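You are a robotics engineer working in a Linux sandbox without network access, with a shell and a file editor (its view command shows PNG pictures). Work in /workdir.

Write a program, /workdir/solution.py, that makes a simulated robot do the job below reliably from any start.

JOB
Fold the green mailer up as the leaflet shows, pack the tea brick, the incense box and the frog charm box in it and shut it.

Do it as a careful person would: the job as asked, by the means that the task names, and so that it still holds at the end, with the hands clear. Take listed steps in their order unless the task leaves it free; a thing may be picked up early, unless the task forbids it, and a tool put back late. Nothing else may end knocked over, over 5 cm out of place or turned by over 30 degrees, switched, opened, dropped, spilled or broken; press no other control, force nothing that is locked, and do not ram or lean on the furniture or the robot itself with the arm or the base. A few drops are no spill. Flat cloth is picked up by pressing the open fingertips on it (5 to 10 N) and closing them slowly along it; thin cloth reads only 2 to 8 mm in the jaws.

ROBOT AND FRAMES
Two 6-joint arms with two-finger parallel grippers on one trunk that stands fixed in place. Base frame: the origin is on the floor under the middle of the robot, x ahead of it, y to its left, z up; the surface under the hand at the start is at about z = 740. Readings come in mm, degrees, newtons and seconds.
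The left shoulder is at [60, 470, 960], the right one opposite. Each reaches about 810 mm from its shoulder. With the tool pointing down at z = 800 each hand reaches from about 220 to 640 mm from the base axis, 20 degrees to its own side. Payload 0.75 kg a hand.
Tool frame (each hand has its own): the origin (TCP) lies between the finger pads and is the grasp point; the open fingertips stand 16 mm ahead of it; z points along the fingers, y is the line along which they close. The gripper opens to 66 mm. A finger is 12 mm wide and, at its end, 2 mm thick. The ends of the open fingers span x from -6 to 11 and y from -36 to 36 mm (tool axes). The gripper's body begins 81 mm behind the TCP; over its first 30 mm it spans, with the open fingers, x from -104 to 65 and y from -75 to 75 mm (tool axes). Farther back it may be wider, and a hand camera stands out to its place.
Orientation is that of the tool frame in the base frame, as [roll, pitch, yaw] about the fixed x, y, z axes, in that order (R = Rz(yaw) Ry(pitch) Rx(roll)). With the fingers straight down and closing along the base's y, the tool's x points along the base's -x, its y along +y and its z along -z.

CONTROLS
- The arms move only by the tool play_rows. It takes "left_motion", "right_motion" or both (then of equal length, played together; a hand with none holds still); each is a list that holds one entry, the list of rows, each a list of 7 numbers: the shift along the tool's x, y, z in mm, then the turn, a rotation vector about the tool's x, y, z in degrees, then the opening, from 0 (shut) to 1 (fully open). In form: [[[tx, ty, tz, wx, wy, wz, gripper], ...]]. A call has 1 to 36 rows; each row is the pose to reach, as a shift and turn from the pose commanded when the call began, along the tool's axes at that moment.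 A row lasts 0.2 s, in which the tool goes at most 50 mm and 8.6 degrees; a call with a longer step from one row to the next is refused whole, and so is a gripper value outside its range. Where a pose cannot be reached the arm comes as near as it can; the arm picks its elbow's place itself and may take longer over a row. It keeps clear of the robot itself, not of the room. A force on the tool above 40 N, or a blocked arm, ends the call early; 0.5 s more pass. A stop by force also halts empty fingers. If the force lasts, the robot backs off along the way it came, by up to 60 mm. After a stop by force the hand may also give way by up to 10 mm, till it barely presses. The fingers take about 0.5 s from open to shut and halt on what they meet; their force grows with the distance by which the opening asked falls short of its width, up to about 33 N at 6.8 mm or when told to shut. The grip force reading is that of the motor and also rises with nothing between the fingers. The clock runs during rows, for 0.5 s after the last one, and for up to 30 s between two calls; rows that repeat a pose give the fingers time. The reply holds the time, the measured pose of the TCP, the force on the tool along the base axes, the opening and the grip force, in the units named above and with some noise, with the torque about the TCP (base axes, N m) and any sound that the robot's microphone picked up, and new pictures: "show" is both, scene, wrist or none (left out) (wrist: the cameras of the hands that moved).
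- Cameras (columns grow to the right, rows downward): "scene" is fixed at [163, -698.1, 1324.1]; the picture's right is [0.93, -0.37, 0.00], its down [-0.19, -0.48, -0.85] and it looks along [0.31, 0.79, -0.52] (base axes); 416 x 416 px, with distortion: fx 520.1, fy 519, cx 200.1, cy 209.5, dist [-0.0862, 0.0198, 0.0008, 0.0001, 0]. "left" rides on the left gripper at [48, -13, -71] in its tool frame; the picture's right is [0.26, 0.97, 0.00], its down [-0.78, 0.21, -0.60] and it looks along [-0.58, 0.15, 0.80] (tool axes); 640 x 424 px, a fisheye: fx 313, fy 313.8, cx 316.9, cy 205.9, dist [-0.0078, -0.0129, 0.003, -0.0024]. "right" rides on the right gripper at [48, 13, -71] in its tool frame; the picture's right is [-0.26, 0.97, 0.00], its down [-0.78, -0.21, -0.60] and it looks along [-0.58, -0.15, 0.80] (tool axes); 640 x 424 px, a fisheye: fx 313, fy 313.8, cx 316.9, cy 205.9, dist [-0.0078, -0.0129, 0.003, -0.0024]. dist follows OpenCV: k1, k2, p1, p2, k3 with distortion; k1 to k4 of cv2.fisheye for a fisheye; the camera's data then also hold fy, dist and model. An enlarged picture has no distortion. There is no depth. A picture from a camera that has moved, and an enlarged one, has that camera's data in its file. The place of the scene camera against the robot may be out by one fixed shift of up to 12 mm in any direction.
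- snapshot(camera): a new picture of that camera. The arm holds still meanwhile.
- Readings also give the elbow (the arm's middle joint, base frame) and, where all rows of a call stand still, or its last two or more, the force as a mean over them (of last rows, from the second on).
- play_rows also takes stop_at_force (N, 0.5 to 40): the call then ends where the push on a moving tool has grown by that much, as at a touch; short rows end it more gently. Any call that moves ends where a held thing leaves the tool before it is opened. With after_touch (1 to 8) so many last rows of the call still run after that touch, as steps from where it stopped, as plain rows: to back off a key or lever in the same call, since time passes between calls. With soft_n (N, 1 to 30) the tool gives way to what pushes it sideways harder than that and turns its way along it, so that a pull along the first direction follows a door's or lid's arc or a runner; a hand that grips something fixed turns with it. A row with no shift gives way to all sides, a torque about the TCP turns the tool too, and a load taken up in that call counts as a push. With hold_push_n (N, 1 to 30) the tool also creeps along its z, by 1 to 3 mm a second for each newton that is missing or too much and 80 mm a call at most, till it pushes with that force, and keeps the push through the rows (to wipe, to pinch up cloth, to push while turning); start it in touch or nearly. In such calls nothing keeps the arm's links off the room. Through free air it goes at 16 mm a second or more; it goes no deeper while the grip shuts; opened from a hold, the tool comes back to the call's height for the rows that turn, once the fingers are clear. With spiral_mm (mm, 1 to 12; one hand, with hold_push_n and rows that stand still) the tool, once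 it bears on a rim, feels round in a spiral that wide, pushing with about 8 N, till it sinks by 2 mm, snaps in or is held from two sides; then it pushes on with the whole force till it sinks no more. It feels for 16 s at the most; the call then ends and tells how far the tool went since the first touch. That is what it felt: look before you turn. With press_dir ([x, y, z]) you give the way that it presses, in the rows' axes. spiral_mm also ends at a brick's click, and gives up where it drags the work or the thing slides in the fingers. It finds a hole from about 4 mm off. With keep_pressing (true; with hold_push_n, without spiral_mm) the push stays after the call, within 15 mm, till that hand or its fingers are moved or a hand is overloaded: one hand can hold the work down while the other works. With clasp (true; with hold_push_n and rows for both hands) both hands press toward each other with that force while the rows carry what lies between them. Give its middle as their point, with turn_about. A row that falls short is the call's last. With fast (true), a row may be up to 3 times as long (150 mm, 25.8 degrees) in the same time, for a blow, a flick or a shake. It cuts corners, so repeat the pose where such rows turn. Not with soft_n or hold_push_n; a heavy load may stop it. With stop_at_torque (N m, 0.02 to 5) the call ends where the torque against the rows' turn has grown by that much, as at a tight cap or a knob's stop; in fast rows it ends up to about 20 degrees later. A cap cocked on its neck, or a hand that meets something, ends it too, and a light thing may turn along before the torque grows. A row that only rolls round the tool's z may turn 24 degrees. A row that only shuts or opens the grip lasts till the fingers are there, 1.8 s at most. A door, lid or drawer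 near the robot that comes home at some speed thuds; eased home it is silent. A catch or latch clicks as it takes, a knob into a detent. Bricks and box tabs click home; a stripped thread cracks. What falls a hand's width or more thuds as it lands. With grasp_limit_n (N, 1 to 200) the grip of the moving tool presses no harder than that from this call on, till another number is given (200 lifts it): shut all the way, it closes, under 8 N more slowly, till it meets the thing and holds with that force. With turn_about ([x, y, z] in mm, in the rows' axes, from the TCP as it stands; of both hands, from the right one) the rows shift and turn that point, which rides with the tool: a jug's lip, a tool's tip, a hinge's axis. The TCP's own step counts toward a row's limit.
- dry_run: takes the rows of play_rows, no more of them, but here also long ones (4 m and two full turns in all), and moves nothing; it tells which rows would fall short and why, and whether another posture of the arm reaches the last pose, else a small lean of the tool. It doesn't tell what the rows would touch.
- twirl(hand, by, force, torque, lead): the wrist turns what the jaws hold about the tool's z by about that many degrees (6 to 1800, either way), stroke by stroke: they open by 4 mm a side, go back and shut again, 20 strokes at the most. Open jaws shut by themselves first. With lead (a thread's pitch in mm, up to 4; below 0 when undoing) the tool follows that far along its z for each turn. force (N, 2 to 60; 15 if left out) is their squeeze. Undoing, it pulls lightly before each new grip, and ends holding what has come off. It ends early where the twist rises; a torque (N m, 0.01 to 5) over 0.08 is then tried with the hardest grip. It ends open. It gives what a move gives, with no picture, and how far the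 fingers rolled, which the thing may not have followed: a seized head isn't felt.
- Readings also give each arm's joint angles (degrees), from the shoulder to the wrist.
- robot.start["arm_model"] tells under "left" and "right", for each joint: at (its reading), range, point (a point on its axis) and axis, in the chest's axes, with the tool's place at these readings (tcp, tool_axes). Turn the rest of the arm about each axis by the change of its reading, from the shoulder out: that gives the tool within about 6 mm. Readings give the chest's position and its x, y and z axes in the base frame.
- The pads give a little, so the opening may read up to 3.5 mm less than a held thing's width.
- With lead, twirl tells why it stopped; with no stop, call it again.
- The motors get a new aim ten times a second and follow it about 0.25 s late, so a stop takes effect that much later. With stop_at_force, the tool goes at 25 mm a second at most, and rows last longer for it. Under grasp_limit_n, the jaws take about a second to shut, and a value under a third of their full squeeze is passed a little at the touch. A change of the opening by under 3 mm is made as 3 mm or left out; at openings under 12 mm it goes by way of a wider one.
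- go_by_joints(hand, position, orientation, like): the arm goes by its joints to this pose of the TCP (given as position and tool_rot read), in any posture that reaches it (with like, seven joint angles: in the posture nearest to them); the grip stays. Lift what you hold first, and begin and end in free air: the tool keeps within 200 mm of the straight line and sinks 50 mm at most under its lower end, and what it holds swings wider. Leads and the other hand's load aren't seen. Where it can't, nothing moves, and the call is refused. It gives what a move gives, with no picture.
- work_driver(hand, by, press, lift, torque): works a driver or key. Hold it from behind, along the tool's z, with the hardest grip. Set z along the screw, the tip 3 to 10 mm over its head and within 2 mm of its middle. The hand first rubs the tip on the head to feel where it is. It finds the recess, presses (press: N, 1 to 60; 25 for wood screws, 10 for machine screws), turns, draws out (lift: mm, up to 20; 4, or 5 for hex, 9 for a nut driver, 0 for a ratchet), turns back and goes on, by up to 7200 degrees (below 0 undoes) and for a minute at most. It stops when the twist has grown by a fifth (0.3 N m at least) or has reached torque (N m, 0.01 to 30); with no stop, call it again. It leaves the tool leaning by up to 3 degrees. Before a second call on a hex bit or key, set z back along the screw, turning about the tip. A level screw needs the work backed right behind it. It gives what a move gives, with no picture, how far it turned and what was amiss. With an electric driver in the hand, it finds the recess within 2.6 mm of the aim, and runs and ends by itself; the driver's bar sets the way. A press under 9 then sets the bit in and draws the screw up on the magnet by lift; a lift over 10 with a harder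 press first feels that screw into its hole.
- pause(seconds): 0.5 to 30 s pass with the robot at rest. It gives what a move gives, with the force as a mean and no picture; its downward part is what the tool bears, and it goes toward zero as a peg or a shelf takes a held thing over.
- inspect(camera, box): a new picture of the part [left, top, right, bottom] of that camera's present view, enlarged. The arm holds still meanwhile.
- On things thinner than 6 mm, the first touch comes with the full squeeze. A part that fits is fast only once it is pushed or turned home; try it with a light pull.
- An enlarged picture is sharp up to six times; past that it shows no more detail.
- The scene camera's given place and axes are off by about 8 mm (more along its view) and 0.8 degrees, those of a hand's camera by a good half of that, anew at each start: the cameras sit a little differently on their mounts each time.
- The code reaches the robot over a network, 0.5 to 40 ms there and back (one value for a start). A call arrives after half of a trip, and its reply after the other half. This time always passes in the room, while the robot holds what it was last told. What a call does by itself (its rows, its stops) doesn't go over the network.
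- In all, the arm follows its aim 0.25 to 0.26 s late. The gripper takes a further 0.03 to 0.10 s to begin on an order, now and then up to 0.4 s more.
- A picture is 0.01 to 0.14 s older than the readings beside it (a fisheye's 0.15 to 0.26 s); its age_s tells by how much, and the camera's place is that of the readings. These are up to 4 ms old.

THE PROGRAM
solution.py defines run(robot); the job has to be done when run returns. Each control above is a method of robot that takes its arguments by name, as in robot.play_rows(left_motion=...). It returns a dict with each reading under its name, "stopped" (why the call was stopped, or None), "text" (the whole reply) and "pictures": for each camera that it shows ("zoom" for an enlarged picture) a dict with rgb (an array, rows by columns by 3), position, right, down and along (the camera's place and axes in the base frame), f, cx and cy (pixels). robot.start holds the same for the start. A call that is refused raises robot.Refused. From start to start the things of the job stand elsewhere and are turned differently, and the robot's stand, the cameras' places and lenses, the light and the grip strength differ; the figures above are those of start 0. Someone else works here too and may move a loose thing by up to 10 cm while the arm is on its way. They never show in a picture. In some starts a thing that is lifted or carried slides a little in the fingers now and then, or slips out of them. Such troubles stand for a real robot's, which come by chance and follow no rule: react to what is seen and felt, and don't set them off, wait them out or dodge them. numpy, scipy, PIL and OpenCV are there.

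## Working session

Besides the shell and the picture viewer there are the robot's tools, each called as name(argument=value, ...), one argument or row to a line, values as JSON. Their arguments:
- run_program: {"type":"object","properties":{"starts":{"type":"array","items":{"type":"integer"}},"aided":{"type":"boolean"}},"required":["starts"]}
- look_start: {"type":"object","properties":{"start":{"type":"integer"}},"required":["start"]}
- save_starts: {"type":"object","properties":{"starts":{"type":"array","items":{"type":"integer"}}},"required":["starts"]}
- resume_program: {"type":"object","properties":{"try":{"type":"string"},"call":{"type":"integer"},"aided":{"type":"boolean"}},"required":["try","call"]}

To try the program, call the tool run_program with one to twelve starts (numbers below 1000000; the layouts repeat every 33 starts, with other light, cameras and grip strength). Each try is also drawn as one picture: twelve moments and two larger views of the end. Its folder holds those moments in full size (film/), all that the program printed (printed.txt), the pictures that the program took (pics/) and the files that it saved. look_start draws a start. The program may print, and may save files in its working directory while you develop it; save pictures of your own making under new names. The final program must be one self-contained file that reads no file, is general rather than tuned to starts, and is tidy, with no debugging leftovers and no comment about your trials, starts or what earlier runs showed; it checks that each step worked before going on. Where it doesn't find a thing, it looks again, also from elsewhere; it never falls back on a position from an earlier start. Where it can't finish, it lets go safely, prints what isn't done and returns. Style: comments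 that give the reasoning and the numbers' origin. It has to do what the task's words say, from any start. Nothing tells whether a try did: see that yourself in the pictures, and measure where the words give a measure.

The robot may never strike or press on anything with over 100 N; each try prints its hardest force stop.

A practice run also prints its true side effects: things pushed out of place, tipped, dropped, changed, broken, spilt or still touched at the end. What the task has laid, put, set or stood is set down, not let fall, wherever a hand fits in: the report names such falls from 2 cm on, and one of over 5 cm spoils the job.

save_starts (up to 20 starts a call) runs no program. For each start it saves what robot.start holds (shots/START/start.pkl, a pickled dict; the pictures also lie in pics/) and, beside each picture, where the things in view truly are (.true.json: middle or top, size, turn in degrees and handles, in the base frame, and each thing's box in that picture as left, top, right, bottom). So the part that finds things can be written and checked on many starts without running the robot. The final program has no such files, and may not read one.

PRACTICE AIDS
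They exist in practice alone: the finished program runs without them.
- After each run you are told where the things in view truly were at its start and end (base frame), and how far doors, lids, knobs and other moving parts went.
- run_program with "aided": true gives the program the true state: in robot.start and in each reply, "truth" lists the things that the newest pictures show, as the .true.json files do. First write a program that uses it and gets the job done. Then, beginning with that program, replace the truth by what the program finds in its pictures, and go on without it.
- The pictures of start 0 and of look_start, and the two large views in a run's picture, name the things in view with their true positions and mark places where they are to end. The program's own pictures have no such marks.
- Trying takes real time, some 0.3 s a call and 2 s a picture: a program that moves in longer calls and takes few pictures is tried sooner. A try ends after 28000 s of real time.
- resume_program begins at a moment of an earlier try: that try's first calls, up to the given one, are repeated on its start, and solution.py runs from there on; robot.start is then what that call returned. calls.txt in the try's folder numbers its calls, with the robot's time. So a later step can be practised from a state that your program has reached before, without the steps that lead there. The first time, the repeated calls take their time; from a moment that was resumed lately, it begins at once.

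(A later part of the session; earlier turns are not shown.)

```bash
cd /workdir/src; cat g_fold.py
```

```text
    # -- Helpers for all steps. Panels are named as for the left side: 1 is the own side, -1 the other.

    def key(self, name):
        return name if isinstance(name, str) else (name[0], name[1] * self.side)

    def fold(self, *names):
        return sum(self.mailer.folds[self.key(name)] for name in names)

    def shaped(self, shape):
        return self.mailer.changed({self.key(name): fold for name, fold in shape.items()})

    def expect(self, shape):
        self.mailer = self.shaped(shape)

    def placed(self, name, changes=()):
        return folded({**{panel: self.fold(panel) for panel in PANELS}, **dict(changes)})[name]

    def spot(self, name, point, changes=()):
        """Where a point of the flat blank's panel is, with the given creases changed."""
        axes, shift = self.placed(name, changes)
        return axes @ point + shift

    def riding(self, name, pose, changes=()):
        """A pose given against the flat blank's panel, carried along with it."""
        axes, shift = self.placed(name, changes)
        return Pose(axes @ pose.at + shift, axes @ pose.axes, pose.grip, axes @ pose.push)

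    def standing(self, without=()):
        """Points on whatever stands up from the table, save the named panels and items."""
        cloud = np.vstack([self.mailer.cloud([self.key(name) for name in without]),
                           *(points for name, points in self.things.items() if name not in without)])
        return cloud[cloud[:, 2] > TABLE + 8]

    def is_free(self, arm, stroke, need=6):
        """Whether the arm can make the stroke at ease, and without touching anything that stands."""
        ease, rows = self.rehearse(arm, stroke)
        cloud = self.obstacles(arm)
        cloud = cloud[cloud[:, 2] > TABLE + 8]
        return ease > 15 and all(hand_distance(*arm.pose(q), grip, cloud) > need for q, grip, _ in rows)

    def clearance(self, arm, stroke, cloud, avoid=np.zeros((0, 3))):
        """The least room in a stroke: at the joints, from deck, leaflet and table, from the cloud, and from the
        space that the other hand needs. Each is counted so that 15 is just enough."""
        room, rows = self.rehearse(arm, stroke)
        if room < 16:
            return room - 100
        for q, grip, _ in rows[::2]:
            at = arm.pose(q)
            points = hand_points(*at, grip)
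            room = min(room, deck_distance(points) + 5, leaflet_distance(points) + 30,
                       points[-len(BODY_POINTS):, 2].min() - TABLE + 10,
                       hand_distance(*at, grip, cloud) + 12, hand_distance(*at, grip, avoid) - 8)
        return room

    def ranked(self, arm, strokes, without=PANELS, avoid=np.zeros((0, 3))):
        """The strokes {(look, lean aside, ...): parts}, those first that leave the arm most room. They may touch the
        panels in `without`."""
        cloud = self.standing(without)
        scores = {stance: min(self.clearance(arm, sum(parts, []), cloud, avoid), 32) - abs(stance[1]) / 5
                  for stance, parts in strokes.items()}
        order = sorted(scores, key=scores.get, reverse=True)
        self.report('choose', order[0], scores[order[0]])
        return [strokes[stance] for stance in order if stance == order[0] or scores[stance] > 8]

    def lift_off(self, arm, step=None):
        """Takes the force off, then the hand away: back along its fingers, unless told otherwise."""
        pose = self.aim(arm).moved(push=NONE)
        step = -50 * pose.axes[:, 2] if step is None else step
        self.go(arm, pose)
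        self.go(arm, pose.moved(step / 5), pose.moved(step), speed=10)

    def let_go(self, arm):
        held = self.aim(arm).moved(push=NONE)
        if arm.gap > 1:
            self.go(arm, held, held, *[held.moved(grip=max(arm.grip, .45))] * 3, grasp_limit_n=200)
        self.lift_off(arm)

    def stand_back(self, arm):
        self.swing(arm, vec(*self.WATCH), 1)

    def hands_off(self):
        for arm in self.arms.values():
            if arm.push.any():
                self.let_go(arm)
        for arm in self.arms.values():
            self.stand_back(arm)

    def press(self, arm, force):
        """Leans on what lies under the hand."""
        arm.goal = arm.q.copy()
        self.play({arm: [(arm.goal, arm.grip, -k * force * UP) for k in (.5, 1)]})
        if abs(arm.force[2] - force) > 4:
            self.play({arm: [(arm.goal, arm.grip, arm.push + np.clip(arm.force[2] - force, -8, 8) * UP)]})
        self.report('press', (self.frame.T @ arm.force).round())

    def check_hold(self):
        """A hand that takes hold drags the mailer a little; more than that means that it has missed."""
        was = self.mailer
        self.locate()
        if norm(self.mailer.origin - was.origin) > 15 or abs(wrap(self.mailer.yaw - was.yaw)) > 8:
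            raise Trouble('the mailer is not where it was')

    def pin(self, points, stroke, shapes=(), force=24, stay=False):
        """The other hand pins the mailer to the table, at one of the points where it is clear of the own hand's
        stroke and of the shapes that the card will take. Returns whether there was such a place."""
        card = np.vstack([self.standing(), *(self.shaped(shape).cloud() for shape in shapes)])
        spot = self.mailer.origin + self.frame @ vec(*points[0], CARD)[:3]
        card = card[(card[:, 2] > TABLE + 8) & (np.linalg.norm(card - spot, axis=1) > 14)]
        hand, held = self.sweep(self.own, stroke), self.aim(self.other)
        if held.push.any() and any(norm(held.at[:2] - point[:2]) < 12 for point in points):
            if hand_distance(*self.to_base(held), 0, card) > 6 and hand_distance(*self.to_base(held), 0, hand) > 22:
                return True
        for pose in self.free_poses(self.other, points, hand, card)[:40]:
            for arm in self.arms.values():
                if arm.push.any():
                    self.let_go(arm)
            if not stay:
                self.stand_back(self.own)
            down = [pose.moved(-height * pose.axes[:, 2]) for height in (50, 12, 0)]
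            if self.is_free(self.other, down[:2], 1):
                self.report('pin', pose.at, pose.axes[:, 2], hand_distance(*self.to_base(pose), 0, card))
                self.approach(self.other, down)
                self.go(self.other, down[1], speed=10)
                self.go(self.other, down[2], speed=2)
                self.press(self.other, force)
                if not stay:
                    self.check_hold()
                return True
        return False

    def prepare(self, strokes, points, shapes=(), without=PANELS, force=24, pinned=None):
        """Takes the best of the own hand's strokes for which the other can pin the mailer (during its first `pinned`
        parts, or all), and goes to its start. Returns its parts."""
        for parts in self.ranked(self.own, strokes, without)[:5]:
            if self.pin(points, sum(parts[:pinned], []), shapes, force):
                self.approach(self.own, sum(parts, []))
                return parts
        raise Trouble('no place to hold the mailer')

    def slide(self, x, y, yaw):
        """Both hands press on the blank and slide it to a new place."""
        self.hands_off()
        self.face(1)
        step, spin = self.frame.T @ (vec(x, y, TABLE) - self.mailer.origin), wrap(yaw - self.mailer.yaw)
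        shares = np.r_[0, steps(0, 1, 1 / max(norm(step) / 8, abs(spin) / 2.5, 1))]
        flat, strokes = self.fold('back') < 5, []
        for arm in (self.own, self.other):
            if flat:
                places = [(along, 115, CARD) for along in (0, 40, 85, 170)]
            elif arm.sign in self.locked:
                places = [(0, 85, 70)]
            else:
                rise = np.cumsum([0] + [self.fold((name, arm.sign)) for name, _ in SIDE_CREASES])
                places = [(0, out, CARD) for out, creases in ((175, 3), (148, 1), (125, 1), (50, 0), (10, 0)) if rise[creases] < 5]
            options, cloud = [], self.obstacles(arm)
            cloud = cloud[cloud[:, 2] > TABLE + 8]
            for (along, out, height), look, lean, ahead in itertools.product(places, range(0, 360, 30), (0, 12, 24), (0, -12)):
                axes = upright(look, ahead, lean * arm.sign)
                stroke = [Pose(rz(spin * k) @ vec(along, out * arm.sign, height + 1) + step * k,
                               rz(-self.mailer.yaw if flat else spin * k) @ axes) for k in shares]
                moments = [self.to_base(stroke[k]) for k in (0, len(stroke) // 2, -1)]
                room = min(28, *(max(map(arm.ease, arm.postures(*at)), default=0) for at in moments))
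                if room > 15:
                    # The blank may overhang the table's near edge, so it is pressed only where it is sure to lie.
                    room = min(room, hand_distance(*moments[0], 0, cloud[cloud[:, 2] > TABLE + height]) + 12,
                               *(min(deck_distance(hand_points(*at, 0)), at[0][0] - TABLE_EDGE + 5) for at in moments))
                if room > 15:
                    options.append((room - along / 100 + out / 100 + flat * lean / 10, stroke))
            for _, stroke in sorted(options, key=lambda option: -option[0]):
                path = [stroke[0].moved(-60 * stroke[0].axes[:, 2]), *stroke]
                if self.rehearse(arm, path)[0] > 15 and self.is_free(arm, [path[0], path[1].moved(8 * UP)], 3):
                    break
            else:
                raise Trouble('the blank lies out of reach')
            self.report('slide', stroke[0].at, stroke[0].axes[:, 2])
            strokes.append(stroke)
            self.approach(arm, path)
        self.go_both(*([s[0].moved(-9 * s[0].axes[:, 2])] for s in strokes), speed=10)
        self.go_both(*([s[0].moved(-2 * UP), s[0].moved(push=-13 * UP)] for s in strokes), speed=2)
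        # The table's friction would hold the soft arms back: it is fed forward.
        self.go_both(*([b.moved(push=arm.push + 5 * (b.at - a.at) / max(norm(b.at - a.at), 1)) for a, b in zip(s, s[1:])]
                       for s, arm in zip(strokes, self.arms.values())))
        self.peek('slid')
        self.go_both(*([s[-1].moved(push=-6 * UP), s[-1], s[-1], s[-1].moved(-60 * s[-1].axes[:, 2])] for s in strokes), speed=8)
        self.mailer = self.mailer.changed({'x': x, 'y': y, 'yaw': yaw})

    # -- Raising panels that lie flat

    def rim(self, flap, angle, height=0.):
        """The flap's edge, on its outer face, with the creases bent by `angle` in all."""
        return self.spot(flap.panel, vec(*flap.edge, height), dict.fromkeys(flap.creases, angle / len(flap.creases)))

    def scoop(self, flap, top, hold, preload):
        """Lifts a flap that lies flat. One finger is set on the table beside its cut edge, and the jaws press it
        against that edge with a limited force, so that friction carries the edge up."""
        arm, way, first = self.own, flap.way, max(self.fold(*flap.creases), 0)

        def rise(angle):
            return self.rim(flap, angle, CARD / 2) - self.rim(flap, first, CARD / 2)

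        beside = self.rim(flap, first) * (1, 1, 0) + 7 * way
        path = [60 * UP, NONE, rise(top / 2), rise(top), rise(top) + 40 * UP]
        stroke, = self.prepare({stance: [[finger_at(beside + step, flap.tool(stance, 10), -way) for step in path]]
                                for stance in STANCES}, hold)
        self.go(arm, stroke[1].moved(12 * UP), speed=10)
        self.go(arm, stroke[1].moved(-UP), speed=2)
        self.press(arm, 8)
        # The leaning jaw climbs as it closes, and would slip off the top of the edge: it is kept pressed down.
        holder, start = self.aim(self.other), self.aim(arm).moved(grip=0)
        touch = min(3, .4 * preload)
        self.go(arm, *[start.moved(push=-10 * UP - touch * way * k) for k in (0, 0, 0, .5, 1, 1, 1)], grasp_limit_n=touch)
        if arm.gap < 30:
            raise Trouble('the finger missed the edge')
        start = start.moved(-(66 - arm.gap) / 2 * sin(10) * UP)
        # The table holds the blank with only a quarter of the holder's force, so the holder pushes back.
        self.go(self.other, holder.moved(push=holder.push + .6 * preload * way))
        self.go(arm, *[start.moved(push=-10 * UP - preload * way * k) for k in (.5, .75, 1, 1)], grasp_limit_n=.5 * preload)
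        self.peek('loaded')
        lever = norm(rise(first + 60))
        angles = first + np.cumsum(np.minimum(np.arange(60) / 2, 4)) * 57.3 / lever  # a gentle start, then 4 mm a row
        self.go(arm, *(start.moved(rise(a), push=min((a - first) / 4, preload / 5) * flap.along(a + 90) - preload * flap.along(.6 * a))
                       for a in [*angles[angles < top], top]))
        self.peek('up')
        self.go_both([self.aim(arm).moved(push=NONE, grip=1)] * 3, [holder])
        self.go(arm, stroke[-1], speed=10, grasp_limit_n=200)
        self.expect(dict.fromkeys(flap.creases, set_after(top) / len(flap.creases)))

    def behind(self, flap, look, angle, lean, depth, grip):
        """A finger behind the flap, its tip `depth` past the edge. Till the flap leans away from the finger, its
        edge bears on the finger's face: the pad, or with the jaws shut the flank, which tapers by 25 degrees."""
        face = 90 - lean + (0 if grip else 25)
        tip = self.rim(flap, angle) - depth * flap.along(max(face, angle))
        tip[2] = max(tip[2], 6)
        return finger_at(tip, flap.tool(look, lean), -flap.way, grip)

    def cam(self, flap, stance, angles, leans, depth, grip):
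        """Poses that take a raised flap through the angles by its edge. `leans` pairs angles with the hand's lean."""
        poses = [self.behind(flap, stance, a, np.interp(a, *leans), depth, grip) for a in angles]
        start = poses[0].moved(11 * flap.way)
        return [start.moved(50 * UP + 14 * flap.way), start, *poses]

    def arc(self, flap, stance, keys, grip=0):
        """Poses of a fingertip on a flap's outer face, through keys of distance from the crease, angle and lean."""
        crease = PANELS[flap.creases[0]][2]
        hinge = vec(*flap.edge, CARD / 2) * (1 - np.abs(flap.way)) + crease * flap.way
        keys = np.array(keys, float)
        keys = [keys[0]] + [a + k * (b - a) for a, b in zip(keys, keys[1:]) for k in steps(0, 1, 5 / max(abs(b - a)[1], 5))]
        return [finger_at(hinge + radius * flap.along(angle) + 2.5 * flap.along(angle - 90), flap.tool(stance, lean),
                          -flap.way, grip) for radius, angle, lean in keys]

    def push_over(self, flap, hold, stances, stroke_for, forces=()):
        """Bends a wall over with the stroke, in the stance that suits it best, pressing it down before the way back."""
        there, back = self.prepare({stance: stroke_for(stance) for stance in stances}, hold,
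                                   [dict.fromkeys(flap.creases, a) for a in steps(0, 165 if forces else 90, 15)])
        self.go(self.own, *there, speed=12)
        self.peek('there')
        for force in forces:
            self.go(self.own, *[there[-1].moved(push=-k * force * UP) for k in (.8, 1, 1)])
            self.peek(force)
        self.go(self.own, *back, speed=12)
        self.expect(dict.fromkeys(flap.creases, 85))

    def lift_by(self, flap, crease, give, top, holds, last_lean):
        """Pinches a raised flap and pulls the panels that it hangs on up by it, about `crease`. That gives by some
        degrees already while the flap is stood up."""
        arm, first = self.own, self.fold(*flap.creases) - 10
        shares = np.maximum([self.fold(name) for name in flap.creases], 1)
        angles = [self.fold(crease) + give, *steps(self.fold(crease) + give, top, 5)]
        leans = np.interp(angles, (0, top / 2, top), (10, 5, last_lean))
        shapes = [{crease: a, **dict(zip(flap.creases, (90 - lean - a) * shares / shares.sum()))} for a, lean in zip(angles, leans)]
        grasp = vec(*flap.edge, CARD / 2) - 24 * flap.way

        def strokes(stance):
            grab = self.cam(flap, stance, [first, *steps(first, 80, 4)], [(30, 80), (22, 10)], 24, .7)
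            return grab, [Pose(self.spot(flap.panel, grasp, shape), flap.tool(stance, lean)) for shape, lean in zip(shapes, leans)]
        grab, pull = self.prepare({stance: strokes(stance) for stance in STANCES}, holds[0], pinned=1)
        self.go(arm, *grab[1:], speed=10)
        self.peek('cam')
        self.go(arm, *[finger_at(pull[0].at + 1.5 * flap.way, pull[0].axes, -flap.way, g) for g in (.6, .5, .4, .3, .2, .1, 0, 0)])
        self.expect(shapes[0])
        self.peek('pinched')
        if not .8 < arm.gap < 6:
            raise Trouble('the flap is not in the jaws')
        if not self.pin(holds[1], pull, shapes[::3], stay=True):
            raise Trouble('no place to hold the mailer')
        self.go(arm, *pull, speed=12)
        self.peek('pulled')
        rest = pull[int(len(pull) * .6)]
        self.go(arm, *pull[:int(len(pull) * .6):-1], rest, rest.moved(grip=.8), rest.moved(grip=.8))
        self.go(arm, rest.moved(60 * UP, grip=.8))
        self.expect({**{name: shapes[0][name] / 2 for name in flap.creases}, crease: set_after(top)})

    # -- The front and back walls and their ears

    def raise_back(self):
        flap = Flap(['back'], 'back', (LID, -35))
        over = [(56, min(self.fold('back') - 5, 70), 62), (56, 75, 56), (56, 100, 35), (58, 135, 10), (59, 158, 0)]

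        def stroke(stance):
            poses = self.arc(flap, stance, over)
            away = [poses[0].moved(vec(90, 0, 30)), poses[0].moved(vec(40, 0, 0))]
            return away + poses, poses[::-1] + away[::-1]
        self.push_over(flap, [(0, -145), (0, -152)], itertools.product((0, 45, -45, 90, -90, 112, -112), (0, 12, 24, 34)), stroke, (16, 23, 29))

    def raise_front(self):
        flap = Flap(['front'], 'front', (-117.8, -55))
        first = self.fold('front') - 10

        def stroke(stance):
            leans = [(60, 110, 135, 165), (12, 18, 28, 35)]
            lift = self.cam(flap, stance, [first, *steps(first, first + 12, 2), *steps(first + 12, 100, 4)], leans, 14, 1)
            over = [(54, 104, 18), (57, 135, 28), (58, 158, 35)]
            back = self.arc(flap, stance, over[::-1] + [(54, 70, 18)], .45)
            return lift + self.arc(flap, stance, over, .45), back + [back[-1].moved(60 * UP)]
        self.push_over(flap, [(0, -145), (10, -152)], STANCES, stroke, (16, 23, 29))

    def fold_ear(self, wall, top):
        """Sweeps an ear in with the shut hand, which lies well over to pass under the lid's wing. The push ends low
        on the ear, where it has little leverage to bend the wall back."""
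        arm, ear, way = self.own, (wall + ' ear', 1), PANELS[wall][1][0]
        first = min(self.fold(ear) - 25, -35)

        def stroke(look, leans, headings):
            poses = []
            for angle in [first, *steps(first, top, 6)]:
                shape = {ear: angle, wall: np.interp(angle, (-10, 50, 100, 150), (self.fold(wall), 85, 78, 68))}
                point = vec(way * (WALL + np.interp(angle, (80, 140), (27, 15))), EAR + 33, -2)
                axes = upright(look, 0, np.interp(angle, (60, top), leans))
                poses.append(Pose(self.spot(ear, point, shape), rz(way * np.interp(angle, (0, 70, top), headings)) @ axes))
            leave = poses[:-int((top - 65) / 6):-1]
            return [poses[0].moved(-60 * poses[0].axes[:, 2]), *poses], leave + [leave[-1].moved(vec(0, 40, 40))]
        ends = {'back': [((55, 55), (-25, 5, 30)), ((55, 55), (-15, 10, 35))],
                'front': [((45, 35), (-8, 5, 25)), ((40, 25), (0, 15, 35))]}[wall]
        push, leave = self.prepare({(look, 0, *end): stroke(look, *end) for look in range(0, 360, 30) for end in ends},
                                   BASE_POINTS + [(0, -125)], without=['front', 'back', ear])
        self.go(arm, *push, speed=10)
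        self.peek('in')
        self.go(arm, *leave)
        self.expect({ear: set_after(top), wall: min(self.fold(wall), 70)})

    def stand_back_wall(self, side):
        """Folding the ears has bent the back wall out again: a push on the lid's wing stands it up."""
        self.face(side)
        first = self.fold('back') - 12

        def stroke(stance):
            axes = rz(-28) @ upright(stance[0], 0, 60 + stance[1] / 2)
            poses = [Pose(self.spot(('wing', 1), vec(WALL + 112, 116, -2), {'back': a}), axes) for a in [first, *steps(first, 96, 4)]]
            return [poses[0].moved(-50 * axes[:, 2]), *poses], [poses[-6], poses[-6].moved(-50 * axes[:, 2])]
        self.push_over(Flap(['back'], 'back', (LID, 0)), BASE_POINTS + [(0, -125)], itertools.product(range(0, 360, 30), ASIDE), stroke)

    # -- The side walls

    def hold_front(self, avoid, depth=17, force=10):
        """The other hand pinches the front wall, stands it upright and bears down on it, which holds the whole box."""
        arm, first = self.other, self.fold('front')

        def stroke(look, aside):
            # As far out as the finger's flank, which widens by 25 degrees, still misses the side wall.
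            y = -74 - depth * sin(aside) / cos(aside) + (3 + .47 * depth / cos(aside)) / cos(aside)

            def at(angle, grip=0.):
                pose = Pose((-117.8 + depth, y, CARD / 2), ry(-90) @ upright(look, 0, aside), grip)
                return self.riding('front', pose, {'front': angle})
            enter = at(first, .45)
            return [enter.moved(-45 * enter.axes[:, 2]), enter, at(first), at(first)], [at(a) for a in [first, *steps(first, 91, 3)]]
        strokes = {(look, 0, aside): stroke(look, aside) for look in (90, -90) for aside in (-25, -33, -40, -46)}
        enter, pull = self.ranked(arm, strokes, ['front'], avoid)[0]
        self.approach(arm, enter + pull)
        self.go(arm, *enter, speed=10)
        self.go(arm, *pull, *[pull[-1].moved(push=-force * UP)] * 2, speed=4)
        self.expect({'front': 91})
        self.peek('front held')
        self.check_hold()

    def over_side(self, y, z, lean, clear, force):
        """The inner finger's tip at (y, z), and the outer one `clear` of the upright side wall, or as wide as it goes."""
        axes = turn(-6 * Y) @ upright(180 + max(lean, 0), 0, lean)  # turned, or the wrist would meet its stop
        across, jaws = vec(0, SIDE + CARD / 2 + clear - y, 68 - z), axes[:, 1] * np.sign(axes[1, 1])
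        gap = max(across @ jaws, across[1] / jaws[1])
        return finger_at(vec(-2 - lean / 3 - min(gap, 66) * jaws[0] / 2, y, z), axes, Y, np.clip(gap / 66, 0, 1), -force * Y)

    def on_top_fold(self, side, top, depth, lean, force, slant):
        """The shut hand's flank, `depth` from the tip, on the fold over the side wall. It pushes down along that
        wall, or by `slant` further inward."""
        fold = self.spot(('top', 1), vec(-18, INNER, 0), zip(SIDE_CREASES, (side, top)))
        tip = fold - depth * vec(0, sin(lean), cos(lean)) + (1.5 + depth / 2) * vec(0, cos(lean), -sin(lean))
        axes = turn(-6 * Y) @ upright(180 + 1.3 * max(lean, 0), 0, lean)  # turned, or the wrist would meet its stop
        return Pose(tip, axes, 0, -force * vec(0, cos(side - slant), sin(side - slant)))

    def crease_stroke(self):
        """Of the two creases over a side wall, the one that gives first takes most of the bend, but the tab goes home
        only if both have been square. So the flank of the hand bears on the very fold between them: across the
        upright wall to crack the first crease, then along the leaning wall to iron it over."""
        side, top, inner = (self.fold(name) for name in SIDE_CREASES)
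        iron = [(55, 80, 16, -28, 20, -4), (42, 100, 16, -31, 22, -8), (42, 100, 16, -31, 22, -8), (46, 60, 16, -25, 0, 0)]
        if top > 30:
            rise, iron = [self.on_top_fold(side - 5, top, 16, -25, 0, 0)], [(side, top, 16, -25, 0, 0), (side, 85, 16, -25, 22, 0), *iron[1:]]
        else:
            rise = through(self.on_top_fold, (side - 5, top, 14, 26, 0, 0), (65, 3, 16, 26, 0, 0), (90, 3, 18, 0, 2, 70))
            iron = [(90, 3, 18, 0, 2, 70), (90, 22, 17, -10, 19, 70), (90, 45, 16, -22, 20, 62), (90, 40, 16, -22, 1, 62),
                    (62, 36, 16, -25, 0, 5), (61, 50, 16, -25, 14, 5), *iron]
        iron = through(self.on_top_fold, *iron)
        return [rise[0].moved(vec(0, 42, 75)), rise[0].moved(42 * Y), *rise], iron + [iron[-1].moved(vec(0, 25, 15)), iron[-1].moved(vec(0, 25, 60))]

    def roll_stroke(self):
        """The open hand sweeps in above the ears till its outer finger has the side wall upright; only then can the inner
        wall pass the ears. The inner finger takes it round, low down, or the tab would jam on the floor."""
        sweep = through(self.over_side, (148, 77, 26, 150, 0), (90, 77, 26, 90, 0), (60, 77, 31, 30, 0), (42, 77, 31, 3, 2), (42, 77, 31, -1.5, 5))
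        arc = [(81.5 - 2.5 * sin(a) - reach * cos(a), 69 + 2.5 * cos(a) - reach * sin(a), lean, -1.5, force) for a, reach, lean, force in
               ((-6, 39, 31, 5), (10, 41, 14, 5), (26, 44, -3, 3), (45, 50, -5, 2), (75, 59, -5, 1), (88, 59, -5, 0))]
        return [sweep[0].moved(60 * UP), *sweep], through(self.over_side, *arc)

    def roll_side(self):
        """Rolls the inner wall over, squeezes it to the side wall and presses both down till the tab clicks."""
        arm = self.own
        if self.fold(*SIDE_CREASES[1:]) < 165:
            self.locked.discard(self.side)
        if not self.other.push.any() or self.aim(self.other).at[2] < 30:
            self.hands_off()
            self.locate()
            stroke = sum(self.crease_stroke() + self.roll_stroke(), [])
            self.hold_front(self.sweep(arm, stroke + [stroke[-1].moved(90 * UP, grip=.5)]), force=14)
        (rise, iron), (sweep, arc), holder = self.crease_stroke(), self.roll_stroke(), self.aim(self.other)
        self.approach(arm, rise + iron + sweep + arc)
        self.go(arm, *rise, speed=10)
        for part, tag in ((iron, 'ironed'), (sweep, 'stood'), (arc[:9], 'rolled'), (arc[9:], 'over')):
            rows = self.track(arm, part, 15)
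            back = [(self.other.goal, 0, self.frame @ holder.push - .75 * push * (1, 1, 0)) for _, _, push in rows]
            self.play({arm: rows, self.other: back})
            self.peek(tag)
        clamp = Pose((-2, 85, 14), turn(-6 * Y) @ upright(180))
        self.go(arm, arc[-1].moved(grip=0), arc[-1].moved(grip=0), clamp, clamp)
        for squeeze, forces in ((10, (10, 18, 24, 24)), (19, (12, 22, 29, 29))):
            if self.side not in self.locked:
                self.go(arm, clamp, clamp, *(clamp.moved(push=-force * UP) for force in forces), grasp_limit_n=squeeze)
                self.peek('down')
                self.go(arm, clamp, clamp)
        self.go(arm, *(clamp.moved(grip=grip) for grip in (.2, .3, .4, .5, .5)), grasp_limit_n=200)
        self.lift_off(arm, 90 * UP)
        self.expect(dict(zip(SIDE_CREASES, (90, 78, 102))))
        self.check_hold()
        if self.fold(*SIDE_CREASES[1:]) < 165:
            return
        top = Pose((0, 83, 70), turn(-12 * Y) @ upright(180, 0, 8))
        self.approach(arm, [top.moved(40 * UP), top])
        self.go(arm, top.moved(10 * UP))
        self.go(arm, top, speed=2)
        for force in (12, 21, 27):
            self.go(arm, *[top.moved(push=-force * UP)] * 2)
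            self.peek(force)
            if force > 20 and self.side in self.locked:
                break
        self.lift_off(arm)
        if self.side in self.locked:
            self.expect(dict.fromkeys([*SIDE_CREASES, 'front', 'back', ('front ear', 1), ('back ear', 1)], 90))
            self.let_go(self.other)
```

```bash
cd /workdir/src; ST="088_start25@382 088_start19@377 088_start5@471 088_start21@536" ./mk.sh t3.py; cat mk.sh; cat z_dev.py; cat j_plan.py k_look.py f_job.py
```

```text
#!/bin/bash
# [ST="088_start25@382 088_start5@side1"] mk.sh trial.py embeds those states;  mk.sh alone builds the final program
cd /workdir/src; cat [a-s]_*.py > ../solution.py
if [ -n "$1" ]; then
  if [ -n "$ST" ]; then python3 - >> ../solution.py <<PY
import glob,sys,os,pickle
out=[]
for spec in '$ST'.split():
    d,name=spec.split('@'); d='/workdir/runs/'+d; marks=[l.split() for l in open(d+'/marks.txt')]
    n=int(name if name.isdigit() else dict(marks)[name]); f=f'{d}/at_{n}.pkl'
    if not os.path.exists(f):
        st=pickle.load(open(d+'/state_%s.pkl'%[m for m,c in marks if int(c)<=n][-1],'rb'))
        e=[x for x in pickle.load(open(d+'/log.pkl','rb')) if x['n']==n][0]
        if name.isdigit():
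            for k in(1,-1): st['arms'][k].update(e['arm'][k])
            st['mailer']=e['mailer']; st['rest'].update(n=n,side=e['side'],seen={},t=e.get('time',0))
        pickle.dump(st,open(f,'wb'))
    out.append(open(f,'rb').read()); print(spec,n,file=sys.stderr)
print('STATE=',out)
PY
  fi
  cat z_dev.py "$@" >> ../solution.py
fi
python3 -m py_compile ../solution.py


import pickle, time, traceback
from PIL import Image
np.set_printoptions(precision=1, suppress=True, linewidth=200)
TRUE={'front wall':'front','back wall':'back','lid':'lid','tuck flap':'tuck'}
for _w,_s in(('left',1),('right',-1)):
    for _a,_b in(('front ear','front ear'),('back ear','back ear'),('lid wing','wing'),('outer wall','side'),('wall top','top'),('inner wall','inner')): TRUE[f'{_w} {_a}']=(_b,_s)
def short(k): return k if isinstance(k,str) else ''.join(w[0] for w in k[0].split()).upper()+'-+'[k[1]>0]
def fm(v,k=0): return ' '.join(f'%.{k}f'%x for x in v)
class Dev(Job):
    def __init__(s,robot):
        super().__init__(robot); s.log=[]; s.T={}; s.n=0; s.k=0; s.off=np.zeros(3); s.t=0
        if 'STATE' in globals():
            st=min(map(pickle.loads,STATE),key=lambda st:sum(norm(a.q-st['arms'][k]['q'])+norm(a.shoulder-st['arms'][k]['shoulder'])+100*abs(st['rest'].get('t',0)-robot.start['time']) for k,a in s.arms.items()))
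            for k,a in s.arms.items(): a.__dict__.update(st['arms'][k])
            s.__dict__.update(st['rest']); s.mailer=Mailer(*st['mailer']); s.face(s.side); s.stirred=True
            for i,v in zip(s.items,st.get('items',[])): i.at,i.yaw=v
        s.note(robot.start,'start')
    def say(s,*w):
        with open('trace.txt','a') as f: print(s.n,*[round(x,1) if isinstance(x,float) else x for x in w],file=f)
    def mark(s,name):
        m=s.mailer
        st={'arms':{k:a.__dict__ for k,a in s.arms.items()},'mailer':(m.x,m.y,m.yaw,m.folds),'rest':{k:v for k,v in s.__dict__.items() if k not in('robot','arms','own','other','mailer','log','items')},'items':[(i.at,i.yaw) for i in s.items]}
        pickle.dump(st,open(f'state_{name}.pkl','wb')); open('marks.txt','a').write(f'{name} {s.n}\n'); s.say('== mark',name,'t',s.t)
    def note(s,r,control):
        for t in r.get('truth') or []: s.T[t['name'].replace('green mailer ','')]=dict(t,n=s.n)
        m=s.mailer; s.t=r.get('time',s.t)
        s.log.append(dict(r,control=control,n=s.n,side=s.side,off=s.off,mailer=m and (m.x,m.y,m.yaw,dict(m.folds)),items=[(i.at,i.yaw) for i in s.items],arm={k:dict(q=a.q,goal=a.goal,gap=a.gap,errors=a.errors,grip=a.grip,sent=a.sent,push=a.push) for k,a in s.arms.items()}))
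    def call(s,control,**kw):
        try: r=super().call(control,**kw)
        except s.robot.Refused as e: s.n+=1; s.say('! refused',control,str(e)[:200]); raise
        s.n+=1; s.note(r,control)
        odd=[l for l in r['text'].split('\n') if not l.startswith(('left_','right_','chest','time')) and 'joints allow' not in l and 'stops so far' not in l and l.strip()]
        if odd and control=='play_rows': s.say('!',str(odd)[:250])
        return r
    def true_place(s):
        t=s.T['green mailer']; A=[(0,0)]; B=[t['centre'][:2]]
        for n,xy in(('front wall',(-50.5,0)),('back wall',(50.5,0)),('left outer wall',(0,88.3)),('right outer wall',(0,-88.3))):
            if n in s.T and s.T[n]['n']==t['n']: A.append(xy); B.append(s.T[n]['pivot'][:2])
        A=np.array(A,float);B=np.array(B,float)
        return least_squares(lambda x:np.r_[(A@rz(x[2])[:2,:2].T+x[:2]-B).ravel(),wrap(x[2]-t['yaw']-90)],[*B[0],wrap(t['yaw']+90)]).x
    def true_folds(s,age=99999): return {k:s.T[n]['now'] for n,k in TRUE.items() if n in s.T and s.T[n]['n']>=s.n-age}
    def tie(s):
        p=s.true_place(); m=s.mailer; d=m.yaw-p[2]; s.off=np.r_[vec(m.x,m.y)-rz(d)[:2,:2]@p[:2],d]; s.say('tie',p,s.off)
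    def cheat(s):
        p=s.true_place(); xy=rz(s.off[2])[:2,:2]@p[:2]+s.off[:2]; s.mailer=Mailer(*xy,p[2]+s.off[2],{**s.mailer.folds,**s.true_folds(1)})
    def see_mailer(s,views):
        s.log[-1]['use']=('mailer',len(views)); n=s.n; expected=dict(s.mailer.folds); s.cheat(); known=s.true_folds(); new=s.true_folds(1)
        for k in PANELS:
            if k!='base' and k not in new and abs(expected[k]-known.get(k,0))>3:
                arms=sorted((v[0] for v in views),key=lambda a:a.sign!=(s.side if isinstance(k,str) else k[1])); A,o=s.mailer.placements()[k]
                for a in arms:
                    s.zoom(a,s.frame.T@(A@PANELS[k][3].mean(0)+o-s.mailer.origin),25); new.update(s.true_folds(0))
                    if k in new: break
        s.mailer=s.mailer.changed(new); s.log[-1-(s.n-n)]['folds']=new; s.stirred=False
    def peek(s,tag=''):
        if not s.T: return
        if tag in('stood','cracked','rolled','ironed','eased','over','down','pulled',12,21,27): s.zoom(s.own,None)
        t=s.T['green mailer']; F=s.frame.T; a=s.own; o=s.other; p=s.true_place()
        s.say('  ',tag,'at',fm(s.where(a).at),'miss',fm(s.where(a).at-s.aim(a).at,1),'F',fm(F@a.force),'gap',a.gap,'| oF',fm(F@o.force),'| m',fm((*p,t['tilt']),1),s.changes())
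    def zoom(s,a,point,half=60):
        tcp,R=a.pose(a.q); p=s.mailer.origin+s.frame@(s.where(a).at if point is None else point)
        cam=dict(position=tcp+R@vec(48,-13*a.sign,-71),right=R@vec(.26*a.sign,.97,0),down=R@vec(-.78,.21*a.sign,-.6),along=R@vec(-.58,.15*a.sign,.8),f=313,cx=317,cy=206,model='fisheye',dist=[0,0,0,0])
        u,v=np.clip(project(cam,p)[0],(half,half),(640-half,424-half)); s.call('inspect',camera=a.name,box=[int(u-half),int(v-half),int(u+half),int(v+half)])
    def true_item(s,item):
        t=s.T[item.name]; item.at=np.r_[rz(s.off[2])[:2,:2]@t['centre'][:2]+s.off[:2],t['foot_top_z'][0]]; item.yaw=t['yaw']+s.off[2]; s.things[item.name]=item.cloud()
    def see_items(s,view):
        s.log[-1]['use']=('items',)
        for i in s.items:
            if i.name in s.T: s.true_item(i)
    def look_at(s,item,arm): s.photo(arm); s.log[-1]['use']=('item',item.name); s.true_item(item)
    def peek_arm(s,a,tag):
        if not s.T: return
        p=s.true_place()
        its=[f"{i.name[:3]} {fm(rz(-p[2])@(vec(*t['centre'])-vec(*p[:2],TABLE)))} {wrap(2*(t['yaw']-p[2]))/2:.0f}/{t['tilt']}" for i in s.items for t in[s.T[i.name]] if t['n']==s.n]
        s.say('  ',tag,'at',fm(s.where(a).at),'miss',fm(s.where(a).at-s.aim(a).at,1),'F',fm(s.frame.T@a.force),'gap',a.gap,'| m',fm(p,1),*its)
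    def changes(s):
        seen=s.__dict__.setdefault('seen',{}); new={k:v for k,v in s.true_folds().items() if abs(v-seen.get(k,0))>1.5}; seen.update(new)
        return ' '.join(f'{short(k)}={v:.0f}' for k,v in new.items())
    def report(s,*w): s.say('    ',*w)
    def report_stage(s,what,stage,tried):
        m=s.mailer; s.say('#',what,s.side,'stage',stage,tried,'m',fm((m.x,m.y,m.yaw)),s.changes())
    def report_trouble(s,e): s.say('TROUBLE',repr(e)[:200],[f'{f.name}:{f.lineno}' for f in traceback.extract_tb(e.__traceback__)][1:7])
    def save(s):
        pickle.dump(s.log,open('log.pkl','wb'))
def run(robot):
    b=Dev(robot)
    try: trial(b); print('END',b.n,b.t)
    except Exception as e:
        b.report_trouble(e); print('FAIL',b.n,repr(e)[:200]); b.save(); b.recover()
    finally: b.save()
    # -- The steps in their order

    def recover(self):
        """After a step has gone wrong: whatever is carried is set down, and both hands back off."""
        for arm in self.arms.values():
            try:
                if arm.load and arm.gap > 20:
                    self.put_back(arm)
                arm.load = None
                if not np.allclose(arm.goal, self.WATCH, atol=3):
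                    self.let_go(arm)
            except Trouble:
                self.anchor(arm)
        self.hands_off()

    def put_back(self, arm):
        """Lowers the item that the arm carries to the table, or to the mailer's floor if it is over that."""
        pose = self.aim(arm)
        if abs(pose.at[0]) < 100 and 45 < abs(pose.at[1]) < 150:
            pose = pose.moved(Y * (170 * np.sign(pose.at[1]) - pose.at[1]))
        self.go(arm, pose, pose.moved((CARD + 5 - pose.at[2]) * UP), speed=6)
        self.release(arm, 5)

    def achieve(self, what, *stages, tries=3, look=None):
        """Works through the stages (action, test), looking after each action which is the last whose test holds.
        An action is told how often it has been tried."""
        tried = [0] * len(stages)
        while True:
            (look or self.locate)()
            stage = max((k + 1 for k, (_, test) in enumerate(stages) if test()), default=0)
            self.report_stage(what, stage, tried)
            if stage == len(stages):
                return
            if tried[stage] == tries:
                raise Trouble(what)
            try:
                if not look:
                    self.keep_in_place(1 if tried[stage] else 2.2)
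                stages[stage][0](tried[stage])
            except Trouble as trouble:
                self.report_trouble(trouble)
                self.recover()
                if look:
                    self.locate()
                    self.find_items()
            tried[stage] += 1

    def bent_by(self, angle, *creases):
        return lambda: self.fold(*creases) >= angle

    def place_blank(self, x, y, yaw):
        side, self.station = self.side, None
        try:
            self.achieve('sliding the mailer into place',
                         (lambda _: self.slide(x, y, yaw), lambda: self.astray(x, y, yaw) < 1), tries=5)
        except Trouble:
            if self.astray(x, y, yaw) > 4:
                raise
        finally:
            self.station = x, y, yaw
            self.face(side)

    def astray(self, x, y, yaw):
        return max(norm(self.mailer.origin - (x, y, TABLE)) / 8, abs(wrap(self.mailer.yaw - yaw)) / 3)

    def keep_in_place(self, limit):
        """The strokes leave the arms little to spare, so a mailer that has strayed is brought back."""
        if self.station and self.astray(*self.station) > limit:
            self.place_blank(*self.station)

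    def make_room(self):
        """The blank is laid aslant, so that both its ends are in reach, and what lies in the way is set aside. If there
        is no place for that yet, there is one once the blank has moved."""
        def bother(slant):
            needed = self.needed_room(slant)
            return abs(wrap(slant[2] - self.mailer.yaw)) / 25 + sum(
                1 if self.free_places(item, needed) else 4 for item in self.items if self.is_in_the_way(item, needed))
        slant = min(SLANT_PLACES, key=bother)
        for _ in range(2):
            needed = self.needed_room(slant)
            for item in self.items:
                self.achieve(f'setting the {item.name} aside', (lambda _: self.set_aside(item, needed), lambda: not (
                    self.is_in_the_way(item, needed) and self.free_places(item, needed))), look=lambda: None)
            if self.astray(*slant) < 1:
                break
            self.place_blank(*slant)
            self.find_items()
        self.station = slant

    def raise_walls(self):
        """A crease keeps only half of its bend, so each wall is bent nearly flat onto the base."""
        near = -1 if self.mailer.yaw > 0 else 1
        self.face(near)
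        self.achieve('lifting the front wall', (lambda n: self.scoop(FRONT_FLAP, 50, [(22, 35)], 12 + 1.5 * n),
                                                self.bent_by(12, 'front')), tries=6)
        self.mark('front1')
        self.face(-near)
        on_lid, on_side = [(160, -10), (150, -10), (140, -10), (140, -45), (126, -10)], [(0, -145), (0, -152)]
        self.achieve('raising the back wall',
                     (lambda n: self.scoop(TUCK_FLAP, 50, on_lid, 10 + 3 * n), self.bent_by(12, 'tuck')),
                     (lambda _: self.lift_by(TUCK_FLAP, 'back', 0, 120, [on_lid, on_side], -12), self.bent_by(40, 'back')),
                     (lambda _: self.raise_back(), self.bent_by(74, 'back')), tries=4)
        self.mark('back')
        self.place_blank(*SQUARE_PLACE)
        self.mark('square')
        self.achieve('raising the front wall', (lambda _: self.raise_front(), self.bent_by(74, 'front')))

    def fold_ears(self):
        for side, wall in itertools.product((1, -1), ('back', 'front')):
            self.face(side)
            self.achieve('folding the ears in', (lambda _: self.fold_ear(wall, 170), self.bent_by(78, (wall + ' ear', 1))))
        self.mark('ears')

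    def make_sides(self):
        self.achieve('standing the back wall up', (lambda n: self.stand_back_wall((-1, 1)[n % 2]), self.bent_by(81, 'back')))
        for side in (1, -1):
            self.face(side)
            self.achieve('raising the side walls and rolling them in',
                         (lambda n: self.scoop(INNER_FLAP, 66, [(12, 10), (6, 0), (6, -20), (0, -20)], 10 + 2 * n),
                          self.bent_by(15, *SIDE_CREASES[1:])),
                         (lambda _: self.lift_by(Flap(SIDE_CREASES[1:], ('inner', 1), (-10, INNER_END)), ('side', 1), 7, 70,
                                                 [BASE_POINTS] * 2, 0), self.bent_by(18, ('side', 1))),
                         (lambda _: self.roll_side(), lambda: self.side in self.locked and self.fold(*SIDE_CREASES) > 255))
            self.mark(f'side{side}')
        self.hands_off()

    def is_inside(self, item):
        return np.abs(self.local(item)[0][:2] / (WALL, EAR)).max() < 1

    def pack(self):
        """The two long boxes go to the ends of the floor, and the small one between them or else on top of them."""
        self.locate()
        self.find_items()
        faces = []
        for item, side, y in zip(self.items, (1, -1), (18, -23)):
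            self.achieve(f'packing the {item.name}', (lambda _: self.put_in(item, y, 0), lambda: self.is_inside(item)), look=lambda: None)
            self.face(-side)
            with contextlib.suppress(Trouble):
                self.achieve('making room', (lambda _: self.push_aside(item), lambda: self.local(item)[0][1] - item.size[1] / 2 < -64),
                             tries=2, look=lambda: None)
            self.face(1)
            faces.append(self.local(item)[0][1] - side * item.size[1] / 2)
        item = self.items[2]
        height = 8 if faces[0] - faces[1] > item.size[1] + 5 else 17
        self.achieve(f'packing the {item.name}', (lambda _: self.put_in(item, np.mean(faces), height), lambda: self.is_inside(item)),
                     look=lambda: None)
        self.hands_off()

    def close_lid(self):
        self.face(1)
        self.achieve('folding the tuck flap', (lambda n: self.fold_tuck(112 + 8 * n), self.bent_by(45, 'tuck')))
        self.mark('tuck')
        for side in (1, -1):
            self.face(side)
            self.achieve('folding the wings', (lambda n: self.fold_wing(171 + n), self.bent_by(86, ('wing', 1))))
        self.mark('wings')
        self.face(1)
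        self.achieve('shutting the lid', (lambda _: self.shut(), self.bent_by(85, 'lid')))

    # -- Looking

    def locate(self):
        """The free hands step back and look where the mailer is and how it is folded."""
        free = [arm for arm in self.arms.values() if not (arm.push.any() or arm.load)]
        for arm in free:
            self.stand_back(arm)
        if self.stirred:
            self.see_mailer([self.photo(arm) for arm in free])
            self.stirred = False

    def find_items(self):
        for arm in self.arms.values():
            self.swing(arm, vec(*self.SEARCH[0]), 1)
            self.see_items(self.photo(arm))
            self.stand_back(arm)


    def look_inside(self, item):
        """A hand looks down into the mailer."""
        arm = self.arms[1]
        self.hands_off()
        self.face(1)
        self.approach(arm, [Pose((-20, 0, 125), upright(180, -self.LEAN), 1)])
        self.look_at(item, arm)
        self.stand_back(arm)
# ---------------------------------------------------------------------------------------------------------------
# The job

class Job(Hands):
    # Joints from which a hand sees the blank. They differ as much as they can, so that the views tell the
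    # errors of the arm's joints apart from those of the camera's mount.
    SURVEY = [(45, 5, 100, 0, 65, -20), (69, 39, 59, -36, 85, -112), (39, 54, 42, 9, 90, -144), (26, 30, 98, 51, 77, -43),
              (28, 1, 142, 70, 54, -42), (38, 21, 128, 149, 30, 75), (74, 45, 58, -13, 85, 76), (60, 5, 95, 0, 75, 40)]
    # From here a hand sees the whole mailer past its open fingers, and is out of the other's way.
    WATCH = (14, 5, 120, 66, 67, 18)
    # From these it sees its own half of the table.
    SEARCH = [(42, -26, 120, -4, 51, 129), (30, 17, 74, 6, 101, 11), (23, 20, 47, 34, 90, 120)]

    def survey(self):
        """Looks at the flat blank from many postures, which places it and calibrates both arms against it."""
        for arm in self.arms.values():
            self.anchor(arm)
        self.park(self.arms[-1])
        for _ in range(3):
            views = []
            for arm in self.arms.values():
                for q in self.SURVEY + [self.SEARCH[0], self.WATCH]:
                    self.swing(arm, vec(*q), 1)
                    views.append(self.photo(arm))
                self.park(arm)
            mailer, _ = search_blank([arm.camera(picture, q) for arm, q, picture in views])
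            mailer, agreeing = fit_arms(views, mailer)
            if agreeing >= 6:
                self.mailer = mailer
                return views
        raise Trouble('the flat mailer was not found')

088_start25@382 382
088_start19@377 377
088_start5@471 471
088_start21@536 536
```

resume_program(
  try="088_start25",
  call=382,
  aided=true,
)

```text
start 25: the program ran to its end; ended at 1215 s after 60 calls; force stops 0; side effects: none; picture: runs/100_start25/film.png
truly, at the start (base frame, mm): green mailer middle [298.0, 32.0, 741.0], turned -69.0 degrees; tea brick middle [406.0, 322.0, 748.0], turned -40.0 degrees; green mailer inside top [302.0, 33.0, 743.0], turned -69.0 degrees; incense box middle [542.0, -233.0, 748.0], turned 124.0 degrees; frog charm box middle [325.0, -260.0, 748.0], turned 68.0 degrees; green mailer right wall top middle [355.0, -116.0, 741.0], turned to -0.0 degrees (shut 90.0, open 0.0); green mailer right inner wall middle [368.0, -150.0, 741.0], turned to -0.0 degrees (shut 90.0, open 0.0); green mailer right outer wall middle [342.0, -82.0, 741.0], turned to -0.0 degrees (shut 90.0, open 0.0); green mailer right front ear middle [260.0, -98.0, 741.0], turned to -0.0 degrees (shut 90.0, open 0.0); green mailer right back ear middle [414.0, -38.0, 741.0], turned to 0.0 degrees (shut 90.0, open 0.0); green mailer left outer wall middle [254.0, 145.0, 741.0], turned to -0.0 degrees (shut 90.0, open 0.0); green mailer left front ear middle [182.0, 102.0, 741.0], turned to -0.0 degrees (shut 90.0, open 0.0); green mailer front wall middle [220.0, 1.0, 741.0], turned to 0.0 degrees (shut 90.0, open 0.0); green mailer left wall top middle [240.0, 180.0, 741.0], turned to -0.0 degrees (shut 90.0, open 0.0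); green mailer left back ear middle [336.0, 161.0, 741.0], turned to 0.0 degrees (shut 90.0, open 0.0); green mailer back wall middle [376.0, 62.0, 741.0], turned to -0.0 degrees (shut 90.0, open 0.0)
truly, at the end (base frame, mm): green mailer middle [394.0, -2.0, 741.0], turned -92.0 degrees; tea brick middle [287.0, 328.0, 748.0], turned -90.0 degrees; green mailer inside top [398.0, -2.0, 743.0], turned -92.0 degrees; incense box middle [542.0, -233.0, 748.0], turned 124.0 degrees; frog charm box middle [481.0, -310.0, 748.0], turned -1.0 degrees; green mailer right lid wing middle [443.0, -106.0, 857.0], turned to 1.4 degrees (shut 90.0, open 0.0); green mailer left lid wing middle [450.0, 97.0, 857.0], turned to 0.1 degrees (shut 90.0, open 0.0); green mailer left wall top middle [397.0, 83.0, 808.0], turned to 92.7 degrees (shut 90.0, open 0.0); green mailer tuck flap middle [445.0, -4.0, 936.0], turned to 5.4 degrees (shut 90.0, open 0.0); green mailer right inner wall middle [387.0, -197.0, 742.0], turned to 0.1 degrees (shut 90.0, open 0.0); green mailer left outer wall middle [397.0, 86.0, 775.0], turned to 89.6 degrees (shut 90.0, open 0.0); green mailer left front ear middle [370.0, 84.0, 773.0], turned to 89.4 degrees (shut 90.0, open 0.0); green mailer left inner wall middle [397.0, 79.0, 776.0], turned to 86.6 degrees (shut 90.0, open 0.0); green mailer right wall top middle [389.0, -161.0, 742.0], turned to -0.2 degrees (shut 90.0, open 0.0); green mailer right front ear middle [364.0, -85.0, 773.0], turned to 93.1 degrees (shut 90.0, open 0.0); green mailer left back ear middle [426.0, 82.0, 774.0], turned to 89.4 degrees (shut 90.0, open 0.0)
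truly, parts that move: green mailer right wall top turns from 90 (shut) to 0 (open) degrees: -0 at the start, -0.2 to -0 on the way, -0.2 at the end; green mailer right inner wall turns from 90 (shut) to 0 (open) degrees: -0 at the start, -0 to 0.1 on the way, 0.1 at the end; green mailer right outer wall turns from 90 (shut) to 0 (open) degrees: -0 at the start, -0 to 0.5 on the way, 0.2 at the end; green mailer right front ear turns from 90 (shut) to 0 (open) degrees: -0 at the start, -0 to 93.2 on the way, 93.1 at the end; green mailer right back ear turns from 90 (shut) to 0 (open) degrees: 0 at the start, 0 to 89.8 on the way, 89.7 at the end; green mailer left outer wall turns from 90 (shut) to 0 (open) degrees: -0 at the start, -0 to 90.4 on the way, 89.6 at the end; green mailer left front ear turns from 90 (shut) to 0 (open) degrees: -0 at the start, -0 to 92 on the way, 89.4 at the end; green mailer front wall turns from 90 (shut) to 0 (open) degrees: 0 at the start, 0 to 92.4 on the way, 91.1 at the end
END 442 1214.9
```

resume_program(
  try="088_start19",
  call=377,
  aided=true,
)

```text
start 19: the program ran to its end; ended at 1211 s after 60 calls; force stops 0; side effects: none; picture: runs/101_start19/film.png
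truly, at the start (base frame, mm): green mailer middle [334.0, 112.0, 741.0], turned -82.0 degrees; tea brick middle [537.0, 318.0, 748.0], turned 61.0 degrees; green mailer inside top [338.0, 112.0, 743.0], turned -82.0 degrees; incense box middle [431.0, -199.0, 748.0], turned 112.0 degrees; frog charm box middle [615.0, -218.0, 748.0], turned 35.0 degrees; green mailer left back ear middle [400.0, 230.0, 741.0], turned to 0.0 degrees (shut 90.0, open 0.0); green mailer back wall middle [417.0, 124.0, 741.0], turned to -0.0 degrees (shut 90.0, open 0.0); green mailer left outer wall middle [316.0, 232.0, 741.0], turned to -0.0 degrees (shut 90.0, open 0.0); green mailer right inner wall middle [362.0, -81.0, 741.0], turned to -0.0 degrees (shut 90.0, open 0.0); green mailer left wall top middle [311.0, 269.0, 741.0], turned to -0.0 degrees (shut 90.0, open 0.0); green mailer left lid wing middle [484.0, 236.0, 741.0], turned to 0.0 degrees (shut 90.0, open 0.0); green mailer right wall top middle [357.0, -46.0, 741.0], turned to -0.0 degrees (shut 90.0, open 0.0); green mailer lid middle [499.0, 136.0, 741.0], turned to -0.0 degrees (shut 90.0, open 0.0); green mailer left inner wall middle [306.0, 304.0, 741.0], turned to -0.0 degrees (shut 90.0, open 0.0); green mailer left front ear middle [237.0, 206.0, 741.0], turned to -0.0 degrees (shut 90.0, open 0.0); green mailer right outer wall middle [351.0, -9.0, 741.0], turned to -0.0 degrees (shut 90.0, open 0.0)
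truly, at the end (base frame, mm): green mailer middle [405.0, -1.0, 742.0], turned -92.0 degrees; tea brick middle [537.0, 318.0, 748.0], turned 61.0 degrees; green mailer inside top [409.0, -1.0, 743.0], turned -92.0 degrees; incense box middle [503.0, -266.0, 748.0], turned 180.0 degrees; frog charm box middle [615.0, -218.0, 748.0], turned 35.0 degrees; green mailer right lid wing middle [452.0, -105.0, 857.0], turned to 1.4 degrees (shut 90.0, open 0.0); green mailer left lid wing middle [462.0, 98.0, 857.0], turned to 0.1 degrees (shut 90.0, open 0.0); green mailer left wall top middle [408.0, 84.0, 808.0], turned to 94.8 degrees (shut 90.0, open 0.0); green mailer right inner wall middle [397.0, -196.0, 742.0], turned to 0.1 degrees (shut 90.0, open 0.0); green mailer tuck flap middle [454.0, -3.0, 936.0], turned to 8.1 degrees (shut 90.0, open 0.0); green mailer right wall top middle [398.0, -160.0, 742.0], turned to -0.1 degrees (shut 90.0, open 0.0); green mailer right front ear middle [373.0, -83.0, 773.0], turned to 93.1 degrees (shut 90.0, open 0.0); green mailer right back ear middle [430.0, -87.0, 774.0], turned to 89.4 degrees (shut 90.0, open 0.0); green mailer left front ear middle [380.0, 85.0, 773.0], turned to 89.4 degrees (shut 90.0, open 0.0); green mailer left outer wall middle [409.0, 87.0, 775.0], turned to 89.6 degrees (shut 90.0, open 0.0); green mailer right outer wall middle [400.0, -123.0, 742.0], turned to 0.5 degrees (shut 90.0, open 0.0)
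truly, parts that move: green mailer left back ear turns from 90 (shut) to 0 (open) degrees: 0 at the start, 0 to 91 on the way, 89.4 at the end; green mailer back wall turns from 90 (shut) to 0 (open) degrees: -0 at the start, -0 to 88.6 on the way, 88.6 at the end; green mailer left outer wall turns from 90 (shut) to 0 (open) degrees: -0 at the start, -0 to 90.4 on the way, 89.6 at the end; green mailer right inner wall turns from 90 (shut) to 0 (open) degrees: -0 at the start, -0 to 0.1 on the way, 0.1 at the end; green mailer left wall top turns from 90 (shut) to 0 (open) degrees: -0 at the start, -0 to 115.1 on the way, 94.8 at the end; green mailer left lid wing turns from 90 (shut) to 0 (open) degrees: 0 at the start, 0 to 0.1 on the way, 0.1 at the end; green mailer right wall top turns from 90 (shut) to 0 (open) degrees: -0 at the start, -0.1 to -0 on the way, -0.1 at the end; green mailer lid turns from 90 (shut) to 0 (open) degrees: -0 at the start, -0 to 1.4 on the way, 1 at the end
END 437 1210.7
```

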